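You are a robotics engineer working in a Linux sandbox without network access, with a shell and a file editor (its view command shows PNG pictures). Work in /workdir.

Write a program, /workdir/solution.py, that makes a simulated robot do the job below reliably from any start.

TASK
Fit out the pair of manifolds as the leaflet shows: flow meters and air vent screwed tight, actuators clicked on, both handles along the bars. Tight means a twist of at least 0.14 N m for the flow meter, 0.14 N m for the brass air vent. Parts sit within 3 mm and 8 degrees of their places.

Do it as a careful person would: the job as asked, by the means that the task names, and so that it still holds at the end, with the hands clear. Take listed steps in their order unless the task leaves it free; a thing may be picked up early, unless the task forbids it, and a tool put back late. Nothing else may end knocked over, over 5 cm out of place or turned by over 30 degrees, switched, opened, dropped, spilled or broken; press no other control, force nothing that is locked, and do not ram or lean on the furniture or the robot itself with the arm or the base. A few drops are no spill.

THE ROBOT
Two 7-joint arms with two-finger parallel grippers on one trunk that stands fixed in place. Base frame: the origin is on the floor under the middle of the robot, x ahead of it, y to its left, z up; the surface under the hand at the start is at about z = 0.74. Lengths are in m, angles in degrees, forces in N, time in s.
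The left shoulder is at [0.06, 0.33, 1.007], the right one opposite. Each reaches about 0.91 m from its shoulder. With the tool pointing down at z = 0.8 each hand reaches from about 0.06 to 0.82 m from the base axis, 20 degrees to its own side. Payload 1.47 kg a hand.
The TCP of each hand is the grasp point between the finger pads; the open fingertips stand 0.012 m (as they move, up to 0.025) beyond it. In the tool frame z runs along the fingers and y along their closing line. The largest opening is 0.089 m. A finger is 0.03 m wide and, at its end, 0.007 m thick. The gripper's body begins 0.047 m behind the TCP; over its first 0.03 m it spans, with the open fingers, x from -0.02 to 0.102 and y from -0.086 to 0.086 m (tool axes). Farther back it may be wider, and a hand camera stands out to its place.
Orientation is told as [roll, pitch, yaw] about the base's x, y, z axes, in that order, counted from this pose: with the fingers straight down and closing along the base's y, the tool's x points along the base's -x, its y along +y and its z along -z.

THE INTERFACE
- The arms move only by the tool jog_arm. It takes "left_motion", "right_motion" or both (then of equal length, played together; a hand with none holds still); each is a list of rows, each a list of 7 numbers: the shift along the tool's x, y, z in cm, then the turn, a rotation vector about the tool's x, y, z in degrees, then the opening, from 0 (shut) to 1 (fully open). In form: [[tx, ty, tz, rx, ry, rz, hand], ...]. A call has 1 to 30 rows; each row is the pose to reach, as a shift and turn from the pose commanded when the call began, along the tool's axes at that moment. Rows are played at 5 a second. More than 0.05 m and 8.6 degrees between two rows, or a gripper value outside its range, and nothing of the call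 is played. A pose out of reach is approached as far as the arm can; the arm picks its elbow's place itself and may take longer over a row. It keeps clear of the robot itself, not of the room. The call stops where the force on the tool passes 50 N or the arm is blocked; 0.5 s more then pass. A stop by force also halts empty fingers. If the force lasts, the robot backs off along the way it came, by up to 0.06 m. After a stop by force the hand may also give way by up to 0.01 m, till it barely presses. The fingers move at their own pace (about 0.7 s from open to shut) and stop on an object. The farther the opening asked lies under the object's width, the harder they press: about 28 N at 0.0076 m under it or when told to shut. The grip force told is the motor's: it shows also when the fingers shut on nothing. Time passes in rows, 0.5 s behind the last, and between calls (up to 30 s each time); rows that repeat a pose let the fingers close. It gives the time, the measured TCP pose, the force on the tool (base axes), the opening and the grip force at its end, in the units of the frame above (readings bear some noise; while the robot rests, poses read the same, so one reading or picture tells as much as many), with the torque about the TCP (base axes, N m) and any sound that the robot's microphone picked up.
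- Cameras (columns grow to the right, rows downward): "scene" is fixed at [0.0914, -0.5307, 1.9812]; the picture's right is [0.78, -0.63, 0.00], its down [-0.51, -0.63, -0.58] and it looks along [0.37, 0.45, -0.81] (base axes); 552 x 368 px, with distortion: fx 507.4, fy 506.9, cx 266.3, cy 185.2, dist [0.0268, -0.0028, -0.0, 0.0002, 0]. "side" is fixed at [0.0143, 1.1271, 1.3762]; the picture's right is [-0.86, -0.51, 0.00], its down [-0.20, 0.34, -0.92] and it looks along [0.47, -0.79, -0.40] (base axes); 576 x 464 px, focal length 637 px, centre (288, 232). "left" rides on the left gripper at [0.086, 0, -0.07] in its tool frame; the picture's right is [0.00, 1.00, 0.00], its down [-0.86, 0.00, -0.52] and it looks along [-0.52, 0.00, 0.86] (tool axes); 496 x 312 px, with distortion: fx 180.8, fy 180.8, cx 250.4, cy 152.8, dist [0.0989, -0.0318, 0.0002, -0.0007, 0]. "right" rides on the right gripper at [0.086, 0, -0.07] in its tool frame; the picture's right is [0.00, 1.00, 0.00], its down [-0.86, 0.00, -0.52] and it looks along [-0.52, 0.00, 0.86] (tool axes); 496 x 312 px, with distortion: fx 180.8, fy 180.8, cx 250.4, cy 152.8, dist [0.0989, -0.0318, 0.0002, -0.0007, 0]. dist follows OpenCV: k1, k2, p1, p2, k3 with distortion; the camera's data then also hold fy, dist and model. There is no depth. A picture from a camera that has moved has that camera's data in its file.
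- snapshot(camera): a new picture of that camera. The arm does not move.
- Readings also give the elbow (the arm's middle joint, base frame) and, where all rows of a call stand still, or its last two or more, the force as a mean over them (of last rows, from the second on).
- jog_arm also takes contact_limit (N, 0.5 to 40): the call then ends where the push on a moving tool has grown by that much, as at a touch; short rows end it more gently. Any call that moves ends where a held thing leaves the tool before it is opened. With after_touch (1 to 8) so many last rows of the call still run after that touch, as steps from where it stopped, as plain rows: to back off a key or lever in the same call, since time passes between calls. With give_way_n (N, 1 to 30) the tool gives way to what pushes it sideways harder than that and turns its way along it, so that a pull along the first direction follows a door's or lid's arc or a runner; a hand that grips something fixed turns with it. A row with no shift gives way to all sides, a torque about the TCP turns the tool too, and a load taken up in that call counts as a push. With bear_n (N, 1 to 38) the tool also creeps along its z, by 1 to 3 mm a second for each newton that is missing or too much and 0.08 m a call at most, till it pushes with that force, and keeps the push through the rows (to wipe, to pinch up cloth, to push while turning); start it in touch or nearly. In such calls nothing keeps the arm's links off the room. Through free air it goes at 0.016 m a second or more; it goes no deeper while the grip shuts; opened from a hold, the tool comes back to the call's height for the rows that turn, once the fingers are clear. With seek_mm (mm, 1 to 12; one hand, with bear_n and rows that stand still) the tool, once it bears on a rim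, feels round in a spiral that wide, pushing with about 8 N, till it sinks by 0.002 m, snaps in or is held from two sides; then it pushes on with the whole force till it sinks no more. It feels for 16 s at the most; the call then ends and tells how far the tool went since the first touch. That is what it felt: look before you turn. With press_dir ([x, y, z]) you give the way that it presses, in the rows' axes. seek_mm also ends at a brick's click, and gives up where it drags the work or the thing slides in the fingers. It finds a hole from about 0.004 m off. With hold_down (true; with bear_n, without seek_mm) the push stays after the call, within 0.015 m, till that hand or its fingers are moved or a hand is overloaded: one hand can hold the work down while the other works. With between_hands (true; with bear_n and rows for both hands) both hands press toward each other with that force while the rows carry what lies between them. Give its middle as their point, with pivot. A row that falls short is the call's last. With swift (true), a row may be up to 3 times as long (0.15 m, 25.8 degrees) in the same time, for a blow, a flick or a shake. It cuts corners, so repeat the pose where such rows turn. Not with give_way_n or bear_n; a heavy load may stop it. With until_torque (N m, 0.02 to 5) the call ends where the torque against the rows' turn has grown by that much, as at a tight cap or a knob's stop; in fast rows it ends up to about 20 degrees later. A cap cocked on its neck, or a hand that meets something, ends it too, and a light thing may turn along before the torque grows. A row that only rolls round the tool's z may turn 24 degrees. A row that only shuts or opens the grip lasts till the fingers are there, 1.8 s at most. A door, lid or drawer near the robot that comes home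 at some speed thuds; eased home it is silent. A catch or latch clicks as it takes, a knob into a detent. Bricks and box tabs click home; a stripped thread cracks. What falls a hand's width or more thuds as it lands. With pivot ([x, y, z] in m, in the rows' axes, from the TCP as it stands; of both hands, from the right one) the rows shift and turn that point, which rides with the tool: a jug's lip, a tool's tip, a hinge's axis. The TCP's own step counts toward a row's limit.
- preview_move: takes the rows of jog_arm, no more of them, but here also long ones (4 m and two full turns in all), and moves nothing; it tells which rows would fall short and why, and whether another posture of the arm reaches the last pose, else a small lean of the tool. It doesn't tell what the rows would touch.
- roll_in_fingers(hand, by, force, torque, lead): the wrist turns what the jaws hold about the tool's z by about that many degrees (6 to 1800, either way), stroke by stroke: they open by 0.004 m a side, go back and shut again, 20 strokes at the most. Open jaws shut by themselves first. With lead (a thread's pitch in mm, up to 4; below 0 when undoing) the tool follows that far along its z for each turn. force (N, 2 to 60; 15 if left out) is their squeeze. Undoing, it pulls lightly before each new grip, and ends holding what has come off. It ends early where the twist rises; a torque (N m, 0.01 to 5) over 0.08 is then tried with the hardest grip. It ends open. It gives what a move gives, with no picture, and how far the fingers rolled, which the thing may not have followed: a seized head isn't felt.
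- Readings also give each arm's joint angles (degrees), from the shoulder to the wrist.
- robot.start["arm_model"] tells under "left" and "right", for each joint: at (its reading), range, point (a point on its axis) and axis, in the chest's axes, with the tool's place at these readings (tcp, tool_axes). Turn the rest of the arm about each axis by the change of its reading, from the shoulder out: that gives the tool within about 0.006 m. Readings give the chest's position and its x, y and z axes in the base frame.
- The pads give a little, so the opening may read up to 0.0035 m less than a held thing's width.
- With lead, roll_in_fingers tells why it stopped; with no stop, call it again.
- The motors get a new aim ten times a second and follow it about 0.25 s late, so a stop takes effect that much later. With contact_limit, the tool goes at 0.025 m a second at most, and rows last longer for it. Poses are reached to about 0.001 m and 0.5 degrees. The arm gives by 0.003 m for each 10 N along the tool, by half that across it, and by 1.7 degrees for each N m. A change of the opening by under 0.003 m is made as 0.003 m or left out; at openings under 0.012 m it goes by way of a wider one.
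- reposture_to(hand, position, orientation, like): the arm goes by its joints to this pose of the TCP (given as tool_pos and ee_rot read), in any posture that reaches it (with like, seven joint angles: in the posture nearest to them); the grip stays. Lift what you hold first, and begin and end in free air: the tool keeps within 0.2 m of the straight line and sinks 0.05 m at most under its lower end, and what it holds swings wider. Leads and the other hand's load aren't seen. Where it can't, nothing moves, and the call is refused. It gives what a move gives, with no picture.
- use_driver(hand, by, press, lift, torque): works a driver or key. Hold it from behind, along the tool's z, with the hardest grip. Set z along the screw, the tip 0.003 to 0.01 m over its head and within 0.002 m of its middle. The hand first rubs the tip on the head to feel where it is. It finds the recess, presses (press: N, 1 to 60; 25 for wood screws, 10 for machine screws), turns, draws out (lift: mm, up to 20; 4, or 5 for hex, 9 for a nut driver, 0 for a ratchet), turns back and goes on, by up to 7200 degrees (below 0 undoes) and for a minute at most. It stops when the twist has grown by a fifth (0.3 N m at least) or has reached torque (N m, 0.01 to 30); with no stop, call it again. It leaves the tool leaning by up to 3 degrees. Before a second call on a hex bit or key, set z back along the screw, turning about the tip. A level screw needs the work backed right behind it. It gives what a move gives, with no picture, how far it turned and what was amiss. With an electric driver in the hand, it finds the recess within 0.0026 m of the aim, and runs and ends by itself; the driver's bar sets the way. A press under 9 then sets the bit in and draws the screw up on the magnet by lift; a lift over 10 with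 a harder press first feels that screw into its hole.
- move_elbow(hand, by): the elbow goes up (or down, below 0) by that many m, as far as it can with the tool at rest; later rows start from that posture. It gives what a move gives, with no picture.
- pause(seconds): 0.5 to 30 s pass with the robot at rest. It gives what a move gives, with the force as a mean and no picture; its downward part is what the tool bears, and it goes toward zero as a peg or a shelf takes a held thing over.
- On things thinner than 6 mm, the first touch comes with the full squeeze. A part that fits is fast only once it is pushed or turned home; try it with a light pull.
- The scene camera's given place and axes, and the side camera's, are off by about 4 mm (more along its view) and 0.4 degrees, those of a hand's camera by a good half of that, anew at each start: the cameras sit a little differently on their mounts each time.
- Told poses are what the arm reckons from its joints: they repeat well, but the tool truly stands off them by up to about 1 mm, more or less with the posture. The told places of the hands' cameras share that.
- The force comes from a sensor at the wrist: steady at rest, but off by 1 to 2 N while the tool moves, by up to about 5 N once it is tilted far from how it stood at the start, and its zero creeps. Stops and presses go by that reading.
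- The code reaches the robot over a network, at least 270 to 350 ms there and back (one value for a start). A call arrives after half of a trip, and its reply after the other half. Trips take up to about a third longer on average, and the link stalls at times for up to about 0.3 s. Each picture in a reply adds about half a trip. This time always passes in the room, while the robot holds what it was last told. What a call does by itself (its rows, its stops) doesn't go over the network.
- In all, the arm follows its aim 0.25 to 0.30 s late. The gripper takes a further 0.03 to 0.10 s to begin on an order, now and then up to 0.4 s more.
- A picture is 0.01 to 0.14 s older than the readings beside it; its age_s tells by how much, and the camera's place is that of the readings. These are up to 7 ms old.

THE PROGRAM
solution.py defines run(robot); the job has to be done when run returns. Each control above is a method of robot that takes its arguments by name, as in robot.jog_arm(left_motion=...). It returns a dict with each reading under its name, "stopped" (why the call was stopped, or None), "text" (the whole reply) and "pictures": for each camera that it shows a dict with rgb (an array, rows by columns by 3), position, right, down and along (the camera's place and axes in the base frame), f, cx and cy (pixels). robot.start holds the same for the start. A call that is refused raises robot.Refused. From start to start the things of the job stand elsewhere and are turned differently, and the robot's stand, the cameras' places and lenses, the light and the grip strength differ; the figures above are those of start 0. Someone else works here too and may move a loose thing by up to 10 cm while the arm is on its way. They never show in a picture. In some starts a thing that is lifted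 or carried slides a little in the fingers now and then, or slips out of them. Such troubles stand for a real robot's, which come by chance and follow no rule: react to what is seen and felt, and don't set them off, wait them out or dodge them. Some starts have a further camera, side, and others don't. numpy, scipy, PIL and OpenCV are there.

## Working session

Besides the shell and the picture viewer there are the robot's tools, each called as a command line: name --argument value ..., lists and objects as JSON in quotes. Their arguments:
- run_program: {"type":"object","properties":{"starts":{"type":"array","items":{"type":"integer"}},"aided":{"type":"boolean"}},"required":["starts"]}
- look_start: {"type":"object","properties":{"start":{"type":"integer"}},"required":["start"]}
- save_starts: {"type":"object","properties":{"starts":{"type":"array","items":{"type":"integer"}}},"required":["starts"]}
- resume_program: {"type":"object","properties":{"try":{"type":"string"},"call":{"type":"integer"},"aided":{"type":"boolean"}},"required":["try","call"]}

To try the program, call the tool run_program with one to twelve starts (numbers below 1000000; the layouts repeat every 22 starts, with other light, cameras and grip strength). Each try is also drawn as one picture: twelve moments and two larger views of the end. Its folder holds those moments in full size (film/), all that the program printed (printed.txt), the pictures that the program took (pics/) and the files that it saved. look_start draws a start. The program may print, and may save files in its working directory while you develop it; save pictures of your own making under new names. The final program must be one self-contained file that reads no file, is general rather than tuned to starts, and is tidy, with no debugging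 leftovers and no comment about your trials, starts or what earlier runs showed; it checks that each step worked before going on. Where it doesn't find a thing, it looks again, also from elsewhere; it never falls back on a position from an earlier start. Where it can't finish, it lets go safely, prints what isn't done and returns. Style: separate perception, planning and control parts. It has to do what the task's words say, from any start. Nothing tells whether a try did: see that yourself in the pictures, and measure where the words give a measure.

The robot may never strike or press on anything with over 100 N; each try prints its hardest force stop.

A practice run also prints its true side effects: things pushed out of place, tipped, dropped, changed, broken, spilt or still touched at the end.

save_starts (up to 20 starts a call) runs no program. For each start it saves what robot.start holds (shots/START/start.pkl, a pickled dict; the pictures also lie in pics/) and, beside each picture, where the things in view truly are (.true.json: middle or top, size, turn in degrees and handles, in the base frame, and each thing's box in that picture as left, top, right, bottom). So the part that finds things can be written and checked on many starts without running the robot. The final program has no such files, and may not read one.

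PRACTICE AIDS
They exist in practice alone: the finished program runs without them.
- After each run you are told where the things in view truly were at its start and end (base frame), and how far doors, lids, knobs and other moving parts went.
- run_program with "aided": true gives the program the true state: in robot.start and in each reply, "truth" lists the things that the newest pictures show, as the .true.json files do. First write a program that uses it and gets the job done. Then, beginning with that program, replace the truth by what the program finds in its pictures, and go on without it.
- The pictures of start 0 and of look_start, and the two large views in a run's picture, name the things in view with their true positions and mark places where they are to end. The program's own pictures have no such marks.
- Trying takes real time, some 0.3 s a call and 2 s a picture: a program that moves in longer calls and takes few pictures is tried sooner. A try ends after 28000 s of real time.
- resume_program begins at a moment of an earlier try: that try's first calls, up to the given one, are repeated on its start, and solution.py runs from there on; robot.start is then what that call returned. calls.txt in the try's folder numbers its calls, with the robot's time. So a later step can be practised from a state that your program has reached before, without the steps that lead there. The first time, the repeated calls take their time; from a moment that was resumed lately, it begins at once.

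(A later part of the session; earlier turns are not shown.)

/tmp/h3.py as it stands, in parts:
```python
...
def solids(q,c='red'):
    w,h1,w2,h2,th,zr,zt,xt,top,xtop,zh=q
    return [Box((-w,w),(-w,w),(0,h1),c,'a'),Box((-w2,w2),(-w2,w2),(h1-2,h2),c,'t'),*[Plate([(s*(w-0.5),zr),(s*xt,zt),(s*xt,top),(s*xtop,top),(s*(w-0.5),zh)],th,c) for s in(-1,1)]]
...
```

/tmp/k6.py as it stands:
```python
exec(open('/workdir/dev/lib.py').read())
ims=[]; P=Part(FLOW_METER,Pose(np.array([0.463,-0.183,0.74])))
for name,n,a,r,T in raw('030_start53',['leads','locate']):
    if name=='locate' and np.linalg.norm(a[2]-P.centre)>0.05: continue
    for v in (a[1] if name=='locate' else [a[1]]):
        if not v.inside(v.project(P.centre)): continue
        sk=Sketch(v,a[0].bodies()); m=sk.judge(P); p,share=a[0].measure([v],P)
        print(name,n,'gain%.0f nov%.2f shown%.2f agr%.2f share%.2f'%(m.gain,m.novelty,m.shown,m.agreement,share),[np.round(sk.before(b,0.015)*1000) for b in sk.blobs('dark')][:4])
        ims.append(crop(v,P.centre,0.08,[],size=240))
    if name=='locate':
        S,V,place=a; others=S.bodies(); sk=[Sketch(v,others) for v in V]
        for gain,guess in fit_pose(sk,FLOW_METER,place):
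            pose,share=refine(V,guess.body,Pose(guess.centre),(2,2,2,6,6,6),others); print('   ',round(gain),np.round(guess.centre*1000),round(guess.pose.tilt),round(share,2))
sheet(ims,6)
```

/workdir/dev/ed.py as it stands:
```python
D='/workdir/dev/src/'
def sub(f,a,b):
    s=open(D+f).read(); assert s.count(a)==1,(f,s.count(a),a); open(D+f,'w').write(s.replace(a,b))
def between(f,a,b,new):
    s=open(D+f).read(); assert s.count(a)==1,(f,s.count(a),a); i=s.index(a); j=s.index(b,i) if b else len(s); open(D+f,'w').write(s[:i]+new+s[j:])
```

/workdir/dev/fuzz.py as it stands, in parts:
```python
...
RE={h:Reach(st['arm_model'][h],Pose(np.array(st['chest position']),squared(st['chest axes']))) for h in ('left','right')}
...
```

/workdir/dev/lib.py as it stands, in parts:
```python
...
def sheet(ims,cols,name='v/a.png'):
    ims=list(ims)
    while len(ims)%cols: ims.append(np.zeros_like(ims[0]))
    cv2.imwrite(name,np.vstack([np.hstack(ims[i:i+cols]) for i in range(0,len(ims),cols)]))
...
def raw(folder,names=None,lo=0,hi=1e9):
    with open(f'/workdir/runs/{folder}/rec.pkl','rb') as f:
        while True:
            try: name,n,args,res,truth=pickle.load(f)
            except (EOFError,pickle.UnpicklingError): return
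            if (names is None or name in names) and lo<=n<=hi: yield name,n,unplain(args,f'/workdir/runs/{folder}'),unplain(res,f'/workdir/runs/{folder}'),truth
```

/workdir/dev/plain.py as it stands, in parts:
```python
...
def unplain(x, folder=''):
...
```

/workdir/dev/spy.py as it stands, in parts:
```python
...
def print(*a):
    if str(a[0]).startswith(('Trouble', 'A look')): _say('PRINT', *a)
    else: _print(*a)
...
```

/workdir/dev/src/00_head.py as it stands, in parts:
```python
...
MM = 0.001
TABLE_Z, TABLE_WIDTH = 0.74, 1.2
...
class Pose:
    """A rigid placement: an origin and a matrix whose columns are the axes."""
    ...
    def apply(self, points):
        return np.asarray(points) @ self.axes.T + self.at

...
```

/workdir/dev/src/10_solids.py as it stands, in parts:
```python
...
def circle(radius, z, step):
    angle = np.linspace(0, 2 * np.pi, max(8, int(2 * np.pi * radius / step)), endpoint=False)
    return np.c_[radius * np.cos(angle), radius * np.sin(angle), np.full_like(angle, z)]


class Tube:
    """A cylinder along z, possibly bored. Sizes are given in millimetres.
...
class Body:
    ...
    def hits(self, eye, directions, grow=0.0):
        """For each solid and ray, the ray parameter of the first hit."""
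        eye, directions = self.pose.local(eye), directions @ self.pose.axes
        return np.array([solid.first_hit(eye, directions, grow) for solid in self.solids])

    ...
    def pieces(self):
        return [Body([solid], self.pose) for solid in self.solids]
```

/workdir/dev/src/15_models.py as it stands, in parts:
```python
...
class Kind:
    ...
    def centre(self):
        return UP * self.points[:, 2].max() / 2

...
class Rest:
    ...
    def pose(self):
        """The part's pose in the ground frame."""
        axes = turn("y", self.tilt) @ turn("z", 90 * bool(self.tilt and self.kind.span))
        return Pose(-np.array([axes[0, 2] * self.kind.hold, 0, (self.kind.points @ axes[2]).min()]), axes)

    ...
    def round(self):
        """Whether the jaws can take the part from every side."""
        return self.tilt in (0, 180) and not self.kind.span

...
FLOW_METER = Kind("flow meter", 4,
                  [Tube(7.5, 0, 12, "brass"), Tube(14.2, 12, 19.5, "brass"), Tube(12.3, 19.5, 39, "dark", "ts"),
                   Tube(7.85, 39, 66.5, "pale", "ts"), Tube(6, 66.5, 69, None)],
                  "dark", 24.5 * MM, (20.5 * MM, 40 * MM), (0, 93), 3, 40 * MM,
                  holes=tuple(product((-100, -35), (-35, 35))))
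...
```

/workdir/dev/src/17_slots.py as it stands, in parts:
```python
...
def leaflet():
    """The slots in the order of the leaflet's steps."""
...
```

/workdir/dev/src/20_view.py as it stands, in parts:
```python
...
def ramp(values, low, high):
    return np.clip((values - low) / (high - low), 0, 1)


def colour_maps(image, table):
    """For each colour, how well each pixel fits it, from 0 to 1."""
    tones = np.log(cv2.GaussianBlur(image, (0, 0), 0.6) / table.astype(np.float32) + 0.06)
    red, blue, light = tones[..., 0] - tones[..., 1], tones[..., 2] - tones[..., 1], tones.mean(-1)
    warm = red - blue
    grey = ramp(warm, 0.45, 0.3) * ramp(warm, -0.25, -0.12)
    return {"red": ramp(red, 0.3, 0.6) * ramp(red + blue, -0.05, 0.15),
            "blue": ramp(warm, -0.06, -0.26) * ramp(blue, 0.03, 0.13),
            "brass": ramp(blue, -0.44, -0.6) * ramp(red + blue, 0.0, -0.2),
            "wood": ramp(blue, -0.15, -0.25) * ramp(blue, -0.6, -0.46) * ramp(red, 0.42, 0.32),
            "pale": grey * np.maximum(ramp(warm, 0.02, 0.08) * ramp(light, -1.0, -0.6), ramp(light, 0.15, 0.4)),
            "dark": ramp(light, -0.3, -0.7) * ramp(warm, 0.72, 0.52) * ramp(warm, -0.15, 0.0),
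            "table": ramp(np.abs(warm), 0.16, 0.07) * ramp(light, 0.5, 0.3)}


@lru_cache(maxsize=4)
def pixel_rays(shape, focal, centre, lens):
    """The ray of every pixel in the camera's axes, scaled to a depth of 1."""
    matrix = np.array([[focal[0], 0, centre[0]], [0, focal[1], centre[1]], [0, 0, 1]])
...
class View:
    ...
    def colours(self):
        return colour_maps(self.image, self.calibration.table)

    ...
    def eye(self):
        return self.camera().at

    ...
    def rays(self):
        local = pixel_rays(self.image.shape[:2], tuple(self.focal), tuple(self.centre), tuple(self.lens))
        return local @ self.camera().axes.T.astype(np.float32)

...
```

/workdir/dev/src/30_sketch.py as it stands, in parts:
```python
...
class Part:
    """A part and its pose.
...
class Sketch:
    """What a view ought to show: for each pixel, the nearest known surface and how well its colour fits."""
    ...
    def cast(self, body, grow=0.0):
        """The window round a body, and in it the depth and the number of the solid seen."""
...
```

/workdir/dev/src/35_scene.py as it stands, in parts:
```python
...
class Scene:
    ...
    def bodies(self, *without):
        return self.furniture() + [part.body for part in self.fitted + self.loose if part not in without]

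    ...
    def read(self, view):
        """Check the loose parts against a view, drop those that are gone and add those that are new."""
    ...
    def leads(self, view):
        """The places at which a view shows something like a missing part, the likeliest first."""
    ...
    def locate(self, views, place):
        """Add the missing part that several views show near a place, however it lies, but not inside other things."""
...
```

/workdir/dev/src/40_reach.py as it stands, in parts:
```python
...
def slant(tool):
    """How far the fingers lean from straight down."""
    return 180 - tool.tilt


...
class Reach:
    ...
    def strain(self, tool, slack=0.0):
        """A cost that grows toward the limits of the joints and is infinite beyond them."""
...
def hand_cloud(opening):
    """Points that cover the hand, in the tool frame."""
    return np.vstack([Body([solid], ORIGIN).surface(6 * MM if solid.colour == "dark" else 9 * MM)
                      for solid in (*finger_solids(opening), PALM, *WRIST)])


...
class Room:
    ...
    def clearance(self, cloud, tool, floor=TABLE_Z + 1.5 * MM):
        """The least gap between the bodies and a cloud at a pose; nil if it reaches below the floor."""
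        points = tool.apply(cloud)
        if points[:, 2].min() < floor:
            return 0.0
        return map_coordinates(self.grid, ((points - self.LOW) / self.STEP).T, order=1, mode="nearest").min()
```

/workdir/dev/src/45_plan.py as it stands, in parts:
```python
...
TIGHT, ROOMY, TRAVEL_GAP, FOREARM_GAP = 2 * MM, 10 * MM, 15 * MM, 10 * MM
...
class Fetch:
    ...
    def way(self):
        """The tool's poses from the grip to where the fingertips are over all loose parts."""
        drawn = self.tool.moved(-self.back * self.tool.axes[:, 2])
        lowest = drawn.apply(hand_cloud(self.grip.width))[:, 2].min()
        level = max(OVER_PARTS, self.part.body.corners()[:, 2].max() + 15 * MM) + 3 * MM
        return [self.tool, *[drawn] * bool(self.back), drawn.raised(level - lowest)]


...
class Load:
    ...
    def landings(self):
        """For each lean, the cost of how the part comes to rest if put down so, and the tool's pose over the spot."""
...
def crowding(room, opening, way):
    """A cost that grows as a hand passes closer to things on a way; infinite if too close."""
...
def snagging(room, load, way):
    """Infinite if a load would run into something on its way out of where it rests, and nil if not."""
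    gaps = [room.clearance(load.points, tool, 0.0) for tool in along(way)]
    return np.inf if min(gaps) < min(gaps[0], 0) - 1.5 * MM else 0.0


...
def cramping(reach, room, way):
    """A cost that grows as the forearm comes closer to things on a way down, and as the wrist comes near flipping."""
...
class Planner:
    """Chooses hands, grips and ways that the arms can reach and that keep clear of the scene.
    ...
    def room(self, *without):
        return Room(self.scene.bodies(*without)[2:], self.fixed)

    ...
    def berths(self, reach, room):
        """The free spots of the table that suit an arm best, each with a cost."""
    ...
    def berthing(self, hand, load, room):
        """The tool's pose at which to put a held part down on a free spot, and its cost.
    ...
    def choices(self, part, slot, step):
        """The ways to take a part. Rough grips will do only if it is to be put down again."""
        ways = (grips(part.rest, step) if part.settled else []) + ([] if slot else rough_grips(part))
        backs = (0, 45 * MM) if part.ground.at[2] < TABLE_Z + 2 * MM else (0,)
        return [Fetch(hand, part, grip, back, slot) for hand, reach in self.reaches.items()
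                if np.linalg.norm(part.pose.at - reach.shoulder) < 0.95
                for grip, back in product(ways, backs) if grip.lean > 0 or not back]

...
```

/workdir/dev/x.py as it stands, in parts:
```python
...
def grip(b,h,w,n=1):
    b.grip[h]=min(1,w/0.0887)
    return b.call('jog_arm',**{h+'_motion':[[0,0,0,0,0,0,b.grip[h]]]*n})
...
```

View /workdir/v/a.png

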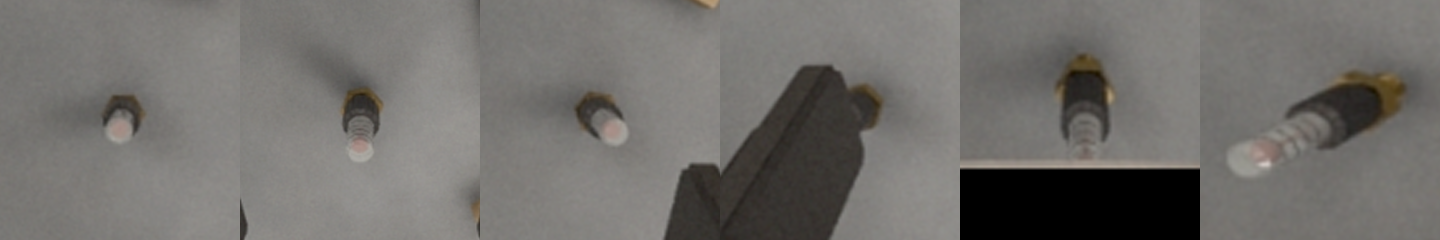

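```bash
cd /workdir; export OMP_NUM_THREADS=1; cat > /tmp/k7.py <<'EOF'
exec(open('/workdir/dev/lib.py').read())
P=Part(FLOW_METER,Pose(np.array([0.463,-0.183,0.74]))); ims=[]
for name,n,a,r,T in raw('030_start53',['leads']):
    v=a[1]; sk=Sketch(v,a[0].bodies())
    tones=np.log(cv2.GaussianBlur(v.image,(0,0),0.6)/v.calibration.table.astype(np.float32)+0.06); light=tones.mean(-1); warm=tones[...,0]-tones[...,2]
    w,d,num=sk.cast(P.body); out=[]
    for k in range(4):
        m=np.isfinite(d)&(num==k)&(d<sk.depth[w])
        if m.sum()>5: out.append(f'{k}: n{m.sum()} light{np.percentile(light[w][m],[20,50,80]).round(2)} warm{np.median(warm[w][m]):.2f} ev{v.colours[FLOW_METER.solids[k].colour][w][m].mean():.2f} tab{v.colours["table"][w][m].mean():.2f}')
    print(n,*out,sep='\n   ')
    low=sk.eye[2]+sk.rays[...,2]*sk.depth<TABLE_Z+MM
    im=(255*(v.image/255)**0.75).astype(np.uint8)[...,::-1].copy(); im2=im.copy(); im2[low&(light<-0.5)]=(0,255,255); im2[low&(light<-0.7)]=(0,0,255); ims+=[im,im2]
sheet(ims[:12],4)
EOF
python /tmp/k7.py
```

```text
234
251
   1: n45 light[-0.76 -0.63 -0.46] warm0.26 ev0.00 tab0.16
   2: n120 light[-0.91 -0.82 -0.6 ] warm0.12 ev0.84 tab0.46
   3: n84 light[-0.23 -0.01  0.15] warm0.05 ev0.44 tab0.92
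259
   1: n122 light[-0.76 -0.59 -0.35] warm0.48 ev0.09 tab0.05
   2: n317 light[-1.14 -0.86 -0.69] warm0.08 ev0.87 tab0.62
   3: n279 light[-0.21 -0.14  0.07] warm0.04 ev0.43 tab0.88
261
   1: n53 light[-0.77 -0.59 -0.4 ] warm0.29 ev0.00 tab0.18
   2: n136 light[-0.97 -0.83 -0.54] warm0.11 ev0.82 tab0.47
   3: n102 light[-0.21 -0.11  0.09] warm0.04 ev0.42 tab0.89
263
   1: n47 light[-1.09 -0.9  -0.68] warm0.47 ev0.02 tab0.00
   2: n12 light[-1.13 -1.1  -1.06] warm0.18 ev1.00 tab0.14
265
   0: n7 light[-0.82 -0.67 -0.56] warm0.55 ev0.15 tab0.00
   1: n97 light[-1.24 -0.78 -0.57] warm0.53 ev0.29 tab0.08
   2: n185 light[-1.38 -1.22 -0.77] warm0.09 ev0.92 tab0.59
292
   0: n24 light[-0.91 -0.57 -0.39] warm0.80 ev0.55 tab0.00
   1: n121 light[-0.93 -0.8  -0.59] warm0.70 ev0.45 tab0.03
   2: n308 light[-1.31 -1.1  -0.69] warm0.09 ev0.87 tab0.67
   3: n282 light[-0.14 -0.06  0.06] warm0.05 ev0.51 tab0.82
294
```

View /workdir/v/a.png

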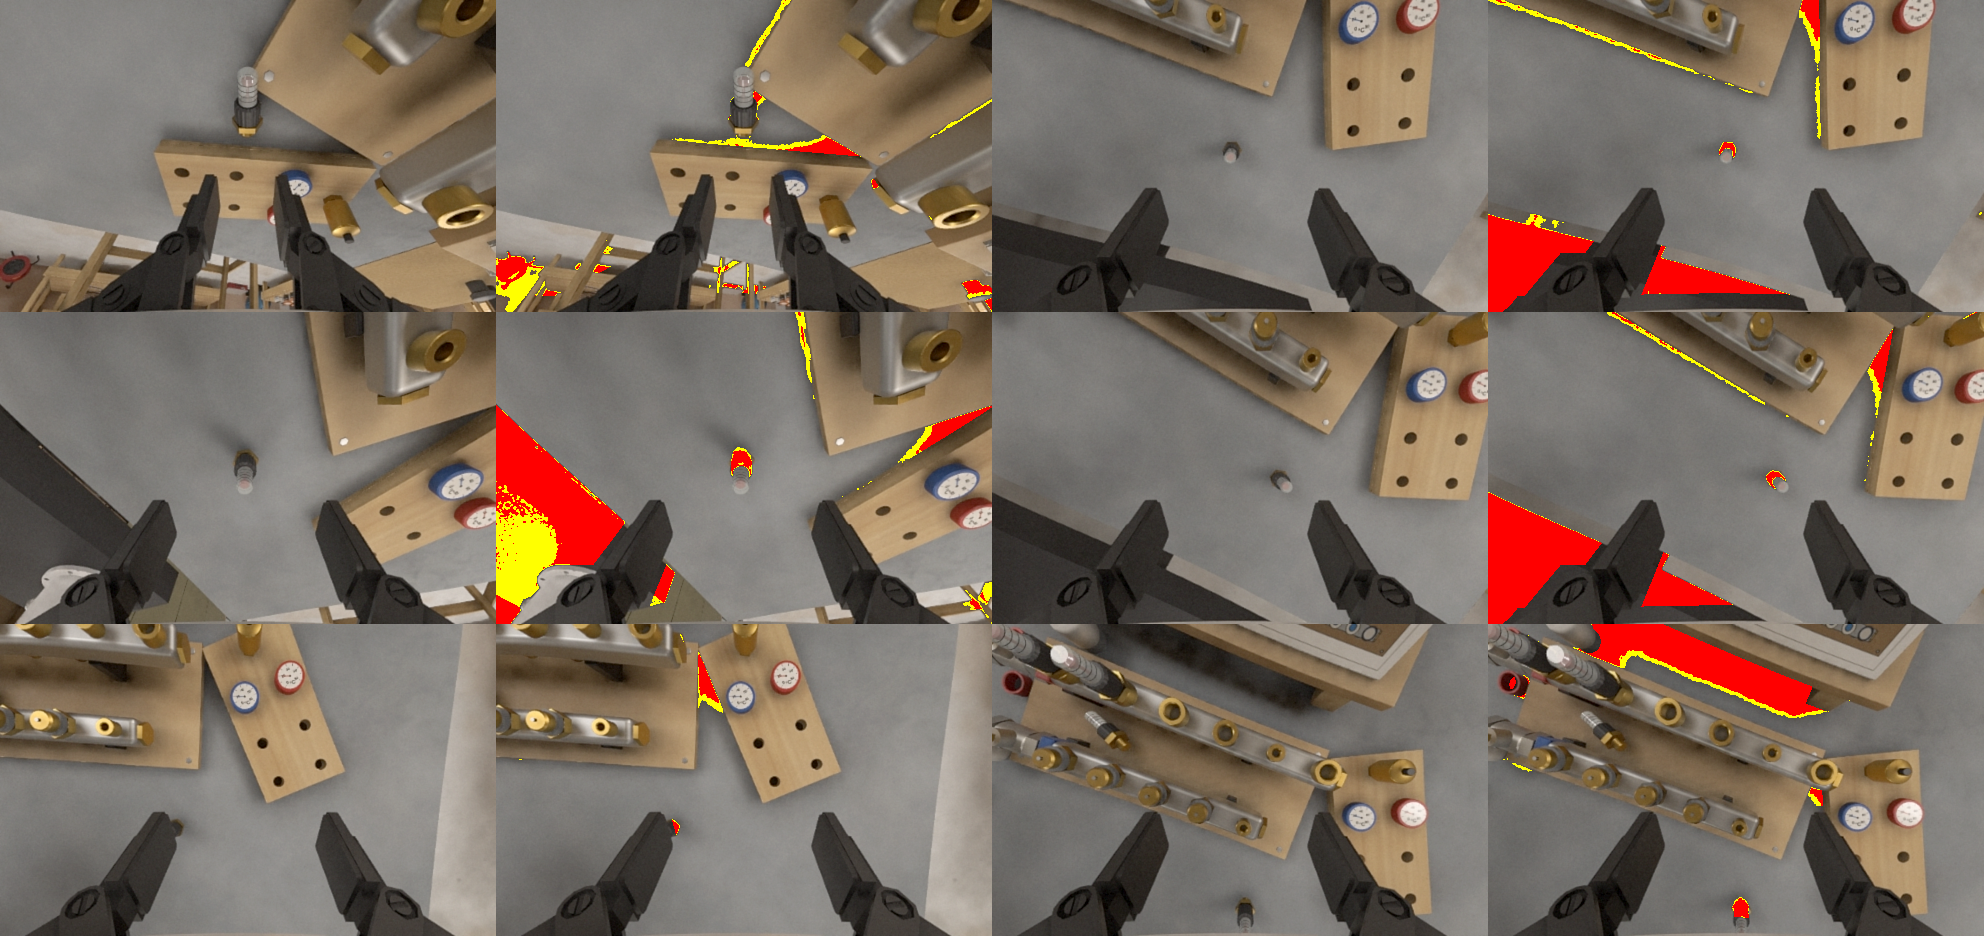

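```bash
cd /workdir; python - <<'EOF'
exec(open('dev/ed.py').read())
between('20_view.py','''    return {"red": ramp(red, 0.3''','''

@lru_cache(maxsize=4)''','''    pale = grey * np.maximum(ramp(warm, 0.02, 0.08) * ramp(light, -1.0, -0.6), ramp(light, 0.15, 0.4))
    plain = ramp(np.abs(warm), 0.16, 0.07) * ramp(light, 0.5, 0.3) * ramp(light, -0.85, -0.5)
    return {"red": ramp(red, 0.3, 0.6) * ramp(red + blue, -0.05, 0.15),
            "blue": ramp(warm, -0.06, -0.26) * ramp(blue, 0.03, 0.13),
            "brass": ramp(blue, -0.44, -0.6) * ramp(red + blue, 0.0, -0.2),
            "wood": ramp(blue, -0.15, -0.25) * ramp(blue, -0.6, -0.46) * ramp(red, 0.42, 0.32),
            "dark": ramp(light, -0.3, -0.7) * ramp(warm, 0.72, 0.52) * ramp(warm, -0.15, 0.0),
            "pale": pale, "table": plain, "clear": np.maximum(pale, plain)}
''')
sub('15_models.py','Tube(7.85, 39, 66.5, "pale", "ts")','Tube(7.85, 39, 66.5, "clear", "ts")')
EOF
export OMP_NUM_THREADS=1; python /tmp/k6.py | cut -c1-70; cat > /tmp/k8.py <<'EOF'
exec(open('/workdir/dev/lib.py').read())
for name,n,a,r,T in raw('030_start53',['leads','locate']):
    S=a[0]
    if name=='leads': print(n,[np.round(p*1000).astype(int).tolist() for p in S.leads(a[1])])
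    else:
        k=len(S.loose); S.locate(a[1],a[2]); print(n,'loc',np.round(a[2]*1000),[(np.round(p.centre*1000),round(p.pose.tilt)) for p in S.loose[k:]])
EOF
python /tmp/k8.py
```

```text
leads 251 gain123 nov0.21 shown1.00 agr0.97 share0.86 [array([ 670., -
leads 259 gain262 nov0.29 shown1.00 agr0.99 share0.87 [array([ 674., -
leads 261 gain146 nov0.20 shown1.00 agr0.97 share0.89 [array([ 678., -
leads 263 gain-3 nov-0.01 shown0.06 agr1.00 share0.00 [array([685., -7
leads 265 gain606 nov0.52 shown0.62 agr0.98 share0.95 [array([803.,   
leads 292 gain1469 nov0.40 shown1.00 agr0.97 share0.78 [array([ 669., 
234 []
251 [[673, -218, 771], [467, -185, 777]]
257 loc [ 658. -221.  787.] []
259 [[467, -175, 786], [656, -225, 751]]
261 [[658, -221, 763], [465, -179, 780]]
263 [[670, -234, 770], [463, -192, 766]]
265 [[772, 145, 751], [809, -11, 754], [480, -182, 766], [680, -223, 760]]
276 loc [818.   7. 754.] []
287 loc [732. 173. 777.] []
292 [[652, -252, 768]]
294 [[798, -40, 754], [607, -71, 822]]
306 loc [807. -75. 784.] []
```

```bash
cd /workdir; export OMP_NUM_THREADS=1; cat > /tmp/k9.py <<'EOF'
import sys; sys.argv=['x']
exec(open('/workdir/dev/fuzz.py').read())
from collections import Counter
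CASES=[('029_start51',2406,'actuator 1'),('029_start54',471,'air vent'),('029_start57',166,'flow meter 2'),('029_start53',616,'lock ring 1'),('029_start57',448,'lock ring 2'),('029_start52',654,'lock ring 3'),('029_start53',131,'flow meter 2')]
def load(run,n,name):
    st=pickle.load(open(f'runs/{run}/state_{n}.pkl','rb')); S=unplain(st['scene']); slots=leaflet()
    for s,(done,k) in zip(slots,st['slots']): s.done,s.part=done,None if k is None else S.fitted[k]
    sl=[s for s in slots if s.name==name][0]; P=[p for p in S.loose if p.stray and p.kind is sl.kind][-1]
    return S,sl,P
COL={'wood':(120,170,210),'pale':(220,220,220),'brass':(40,160,200),'red':(40,40,200),'blue':(200,80,30),'dark':(50,50,50),None:(150,150,150),'clear':(230,230,200)}
def top(S,P,extra=(),size=400,half=0.13):
    xs=np.linspace(half,-half,size); eye=P.centre+np.array([-0.0,0,3.0])
    g=np.stack([*np.meshgrid(P.centre[0]+xs,P.centre[1]+xs,indexing='ij'),np.full((size,size),TABLE_Z)],-1).reshape(-1,3); d=g-eye
    depth=np.ones(len(g)); im=np.full((len(g),3),110.)
    for b in [*S.bodies(),*extra]:
        for pc in b.pieces():
            t=pc.hits(eye,d)[0]; m=t<depth; depth[m]=t[m]; im[m]=np.array(COL[pc.solids[0].colour])*(0.7+2*(1-t[m])*3.02)[:,None]
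    im=np.clip(im,0,255).astype(np.uint8).reshape(size,size,3).copy()
    for q in P.pose.apply(P.kind.points): cv2.circle(im,(int((half-(q[1]-P.centre[1]))/2/half*size),int((half-(q[0]-P.centre[0]))/2/half*size)),1,(0,255,0),-1)
    return im
if __name__=='__main__':
  ims=[]
  for c in CASES:
    S,sl,P=load(*c); PL=Planner(S,RE); room=PL.room(P); why=Counter(); best=(-1,None)
    for f in PL.choices(P,None,15):
        r=RE[f.hand]
        if r.strain(f.tool)==np.inf: why['strain']+=1; continue
        g=room.clearance(hand_cloud(f.opening),f.tool)
        if g>best[0] and g!=0: best=(g,f)
        if g<TIGHT: why['grip gap']+=1; continue
        if r.strain(f.way()[-1])==np.inf: why['strain up']+=1; continue
        if crowding(room,f.opening,f.way())==np.inf: why['way']+=1; continue
        if snagging(room,f.load(f.tool),f.way())==np.inf: why['snag']+=1; continue
        if cramping(r,room,f.way())==np.inf: why['cramp']+=1; continue
        why['berth' if PL.berthing(f.hand,f.load(f.tool),PL.room())[1]==np.inf else 'ok']+=1
    print(c,P.settled,dict(why),'best gap %.1f'%(best[0]*1000),best[1] and best[1].grip)
    ims.append(top(S,P))
  sheet(ims,4)
EOF
python /tmp/k9.py | sed 's/np.float64//g' | cut -c1-330
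```

```text
('029_start51', 2406, 'actuator 1') True {'strain': 1620, 'grip gap': 204} best gap 0.0 Grip(width=(0.06198631859835109), spot=((-0.011801544022574235), (-0.001905452839114464), (0.004119932434457647)), spin=225, lean=-10, shift=0.008, rise=(0.007), doubt=(3.6912438585476646))
('029_start54', 471, 'air vent') True {'strain': 1560, 'grip gap': 264} best gap -0.2 Grip(width=(0.04839178896449471), spot=((-0.013699999804981131), (-0.0041000000000000125), (-2.463825605869552e-06)), spin=210, lean=-10, shift=0.008, rise=(0.007), doubt=(7.252322361177161))
('029_start57', 166, 'flow meter 2') False {'berth': 85, 'strain': 202, 'grip gap': 865} best gap 15.3 Grip(width=(0.028181310354388235), spot=((-0.023450568923880602), (-2.688821387764051e-17), (-0.0076854713991362225)), spin=0, lean=0, shift=0.004, rise=(0.0025), doubt=(1.9393770118129412))
('029_start53', 616, 'lock ring 1') True {'grip gap': 1227, 'strain': 1941} best gap 0.3 Grip(width=0.032799999999999996, spot=(0, 0, 0), spin=75, lean=-7.5, shift=0, rise=(0.007), doubt=0.0)
('029_start57', 448, 'lock ring 2') True {'grip gap': 1464, 'strain': 1704} best gap -0.3 Grip(width=(0.03302474908340505), spot=((-0.0004836116672883078), (0.0005824028003516676), (-1.9046580178594397e-06)), spin=315, lean=10, shift=0, rise=(0.007), doubt=(2.100824969446835))
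('029_start52', 654, 'lock ring 3') False {'grip gap': 648, 'snag': 20, 'strain': 434, 'strain up': 2} best gap 5.3 Grip(width=(0.033270697035437294), spot=((-0.00518569101104149), (0.00011544303773603175), (-0.0033638066300471885)), spin=180, lean=20, shift=0, rise=(0.007), doubt=(2.1090232345145763))
('029_start53', 131, 'flow meter 2') True {'grip gap': 539, 'strain': 493} best gap 0.3 Grip(width=(0.06642389894074359), spot=((-0.00620507473737515), (0.00048427444553388456), (-2.6615397086260373e-07)), spin=120, lean=-10, shift=0, rise=(0.007), doubt=(5.012666116582249))
```

View /workdir/v/a.png

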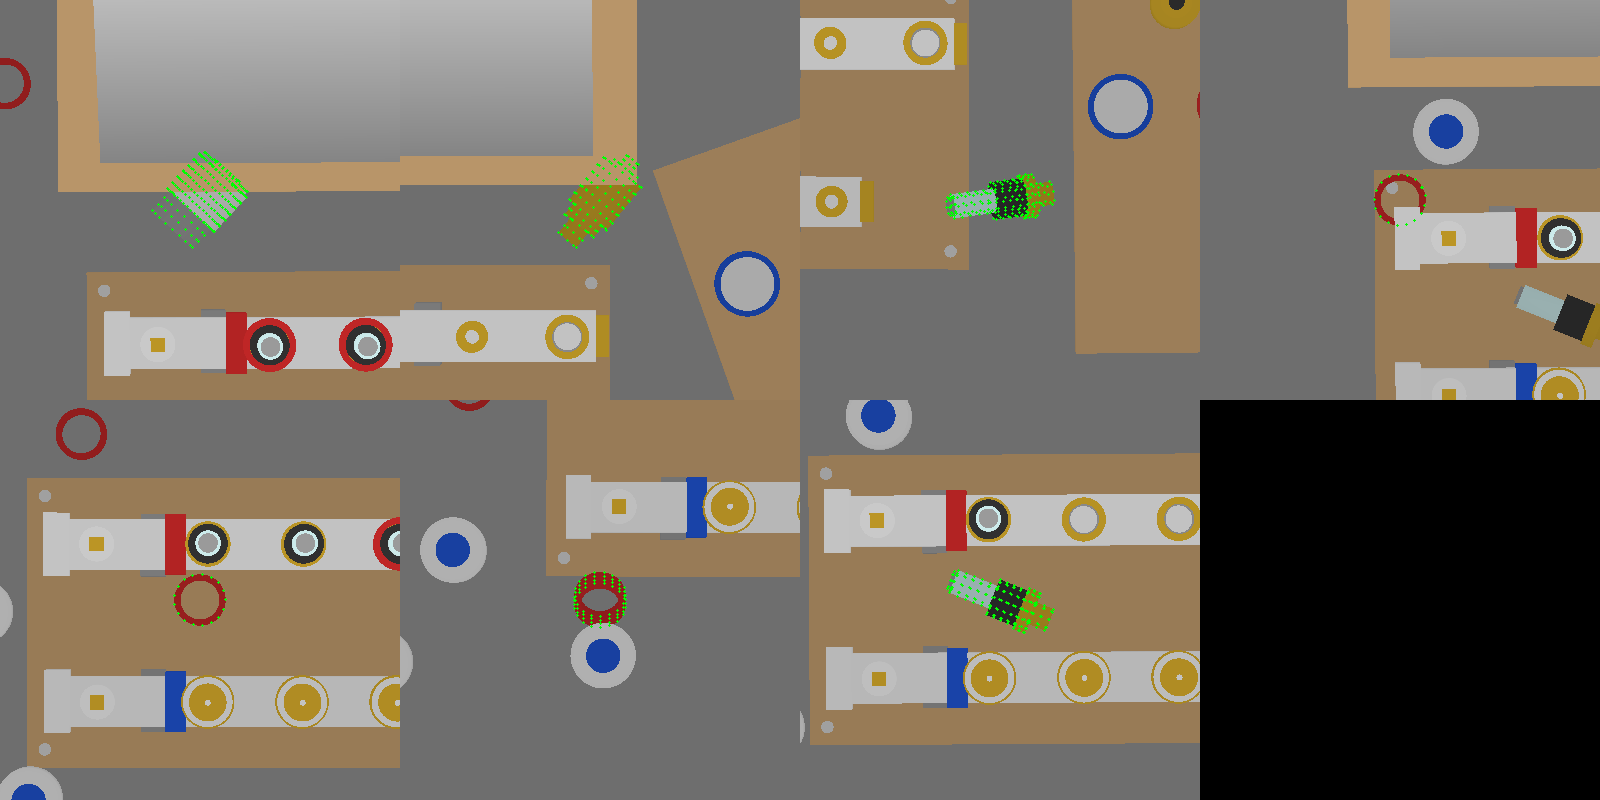

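```bash
cd /workdir; export OMP_NUM_THREADS=1; cat > /tmp/k10.py <<'EOF'
__name__='x'; exec(open('/tmp/k9.py').read())
S,sl,P=load(*CASES[2]); PL=Planner(S,RE); room=PL.room(P); print(S.manifold.at,S.rack.at)
for h in RE: print(h,[(round(c,1),(s[:2]*1000).round().astype(int).tolist()) for c,s in PL.berths(RE[h],PL.room())])
k=0
for f in PL.choices(P,None,15):
    r=RE[f.hand]
    if r.strain(f.tool)<np.inf and room.clearance(hand_cloud(f.opening),f.tool)>0.008 and k<6:
        k+=1; L=f.load(f.tool); print(f.hand,f.grip.lean,f.grip.spin,[(round(c,1),round(slant(t)),round(t.at[2]*1000)) for c,t in sorted(L.landings(),key=lambda x:x[0])[:3]])
EOF
python /tmp/k10.py | sed 's/np.float64//g'
```

```text
Traceback (most recent call last):
  File "/tmp/k10.py", line 1, in <module>
    __name__='x'; exec(open('/tmp/k9.py').read())
                  ~~~~^^^^^^^^^^^^^^^^^^^^^^^^^^^
  File "<string>", line 2, in <module>
  File "<string>", line 2, in <module>
  File "<string>", line 2, in <module>
  File "<string>", line 480, in <module>
AttributeError: 'NoneType' object has no attribute '__dict__'. Did you mean: '__dir__'?
```

```bash
cd /workdir; ls; ls dev dev/src; wc -l dev/src/*.py; ls runs | tail -5; ls /tmp/k9.py /tmp/k10.py
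```

```text
dev
pics
runs
shots
solution.py
start0
v
dev:
base.py
brief.py
build.py
cam.py
e1.py
e10.py
e11.py
e12.py
e2.py
e20.py
e21.py
e22.py
e23.py
e3.py
e4.py
e5.py
e6.py
e7.py
e8.py
e9.py
e_drop.py
e_stop.py
ed.py
epi.py
fuzz.py
lib.py
lint.py
mont.py
plain.py
sh.sh
spy.py
src
src_bak23
src_bak27
src_bak28
src_bak29
x.py

dev/src:
00_head.py
10_solids.py
15_models.py
17_slots.py
20_view.py
25_manifold.py
30_sketch.py
35_scene.py
38_closeups.py
40_reach.py
45_plan.py
50_arm.py
60_job.py
    99 dev/src/00_head.py
   187 dev/src/10_solids.py
   191 dev/src/15_models.py
    49 dev/src/17_slots.py
   190 dev/src/20_view.py
    81 dev/src/25_manifold.py
   186 dev/src/30_sketch.py
   219 dev/src/35_scene.py
    40 dev/src/38_closeups.py
   164 dev/src/40_reach.py
   406 dev/src/45_plan.py
   232 dev/src/50_arm.py
   382 dev/src/60_job.py
  2426 total
029_start52
029_start53
029_start54
029_start57
030_start53
/tmp/k10.py
/tmp/k9.py
```

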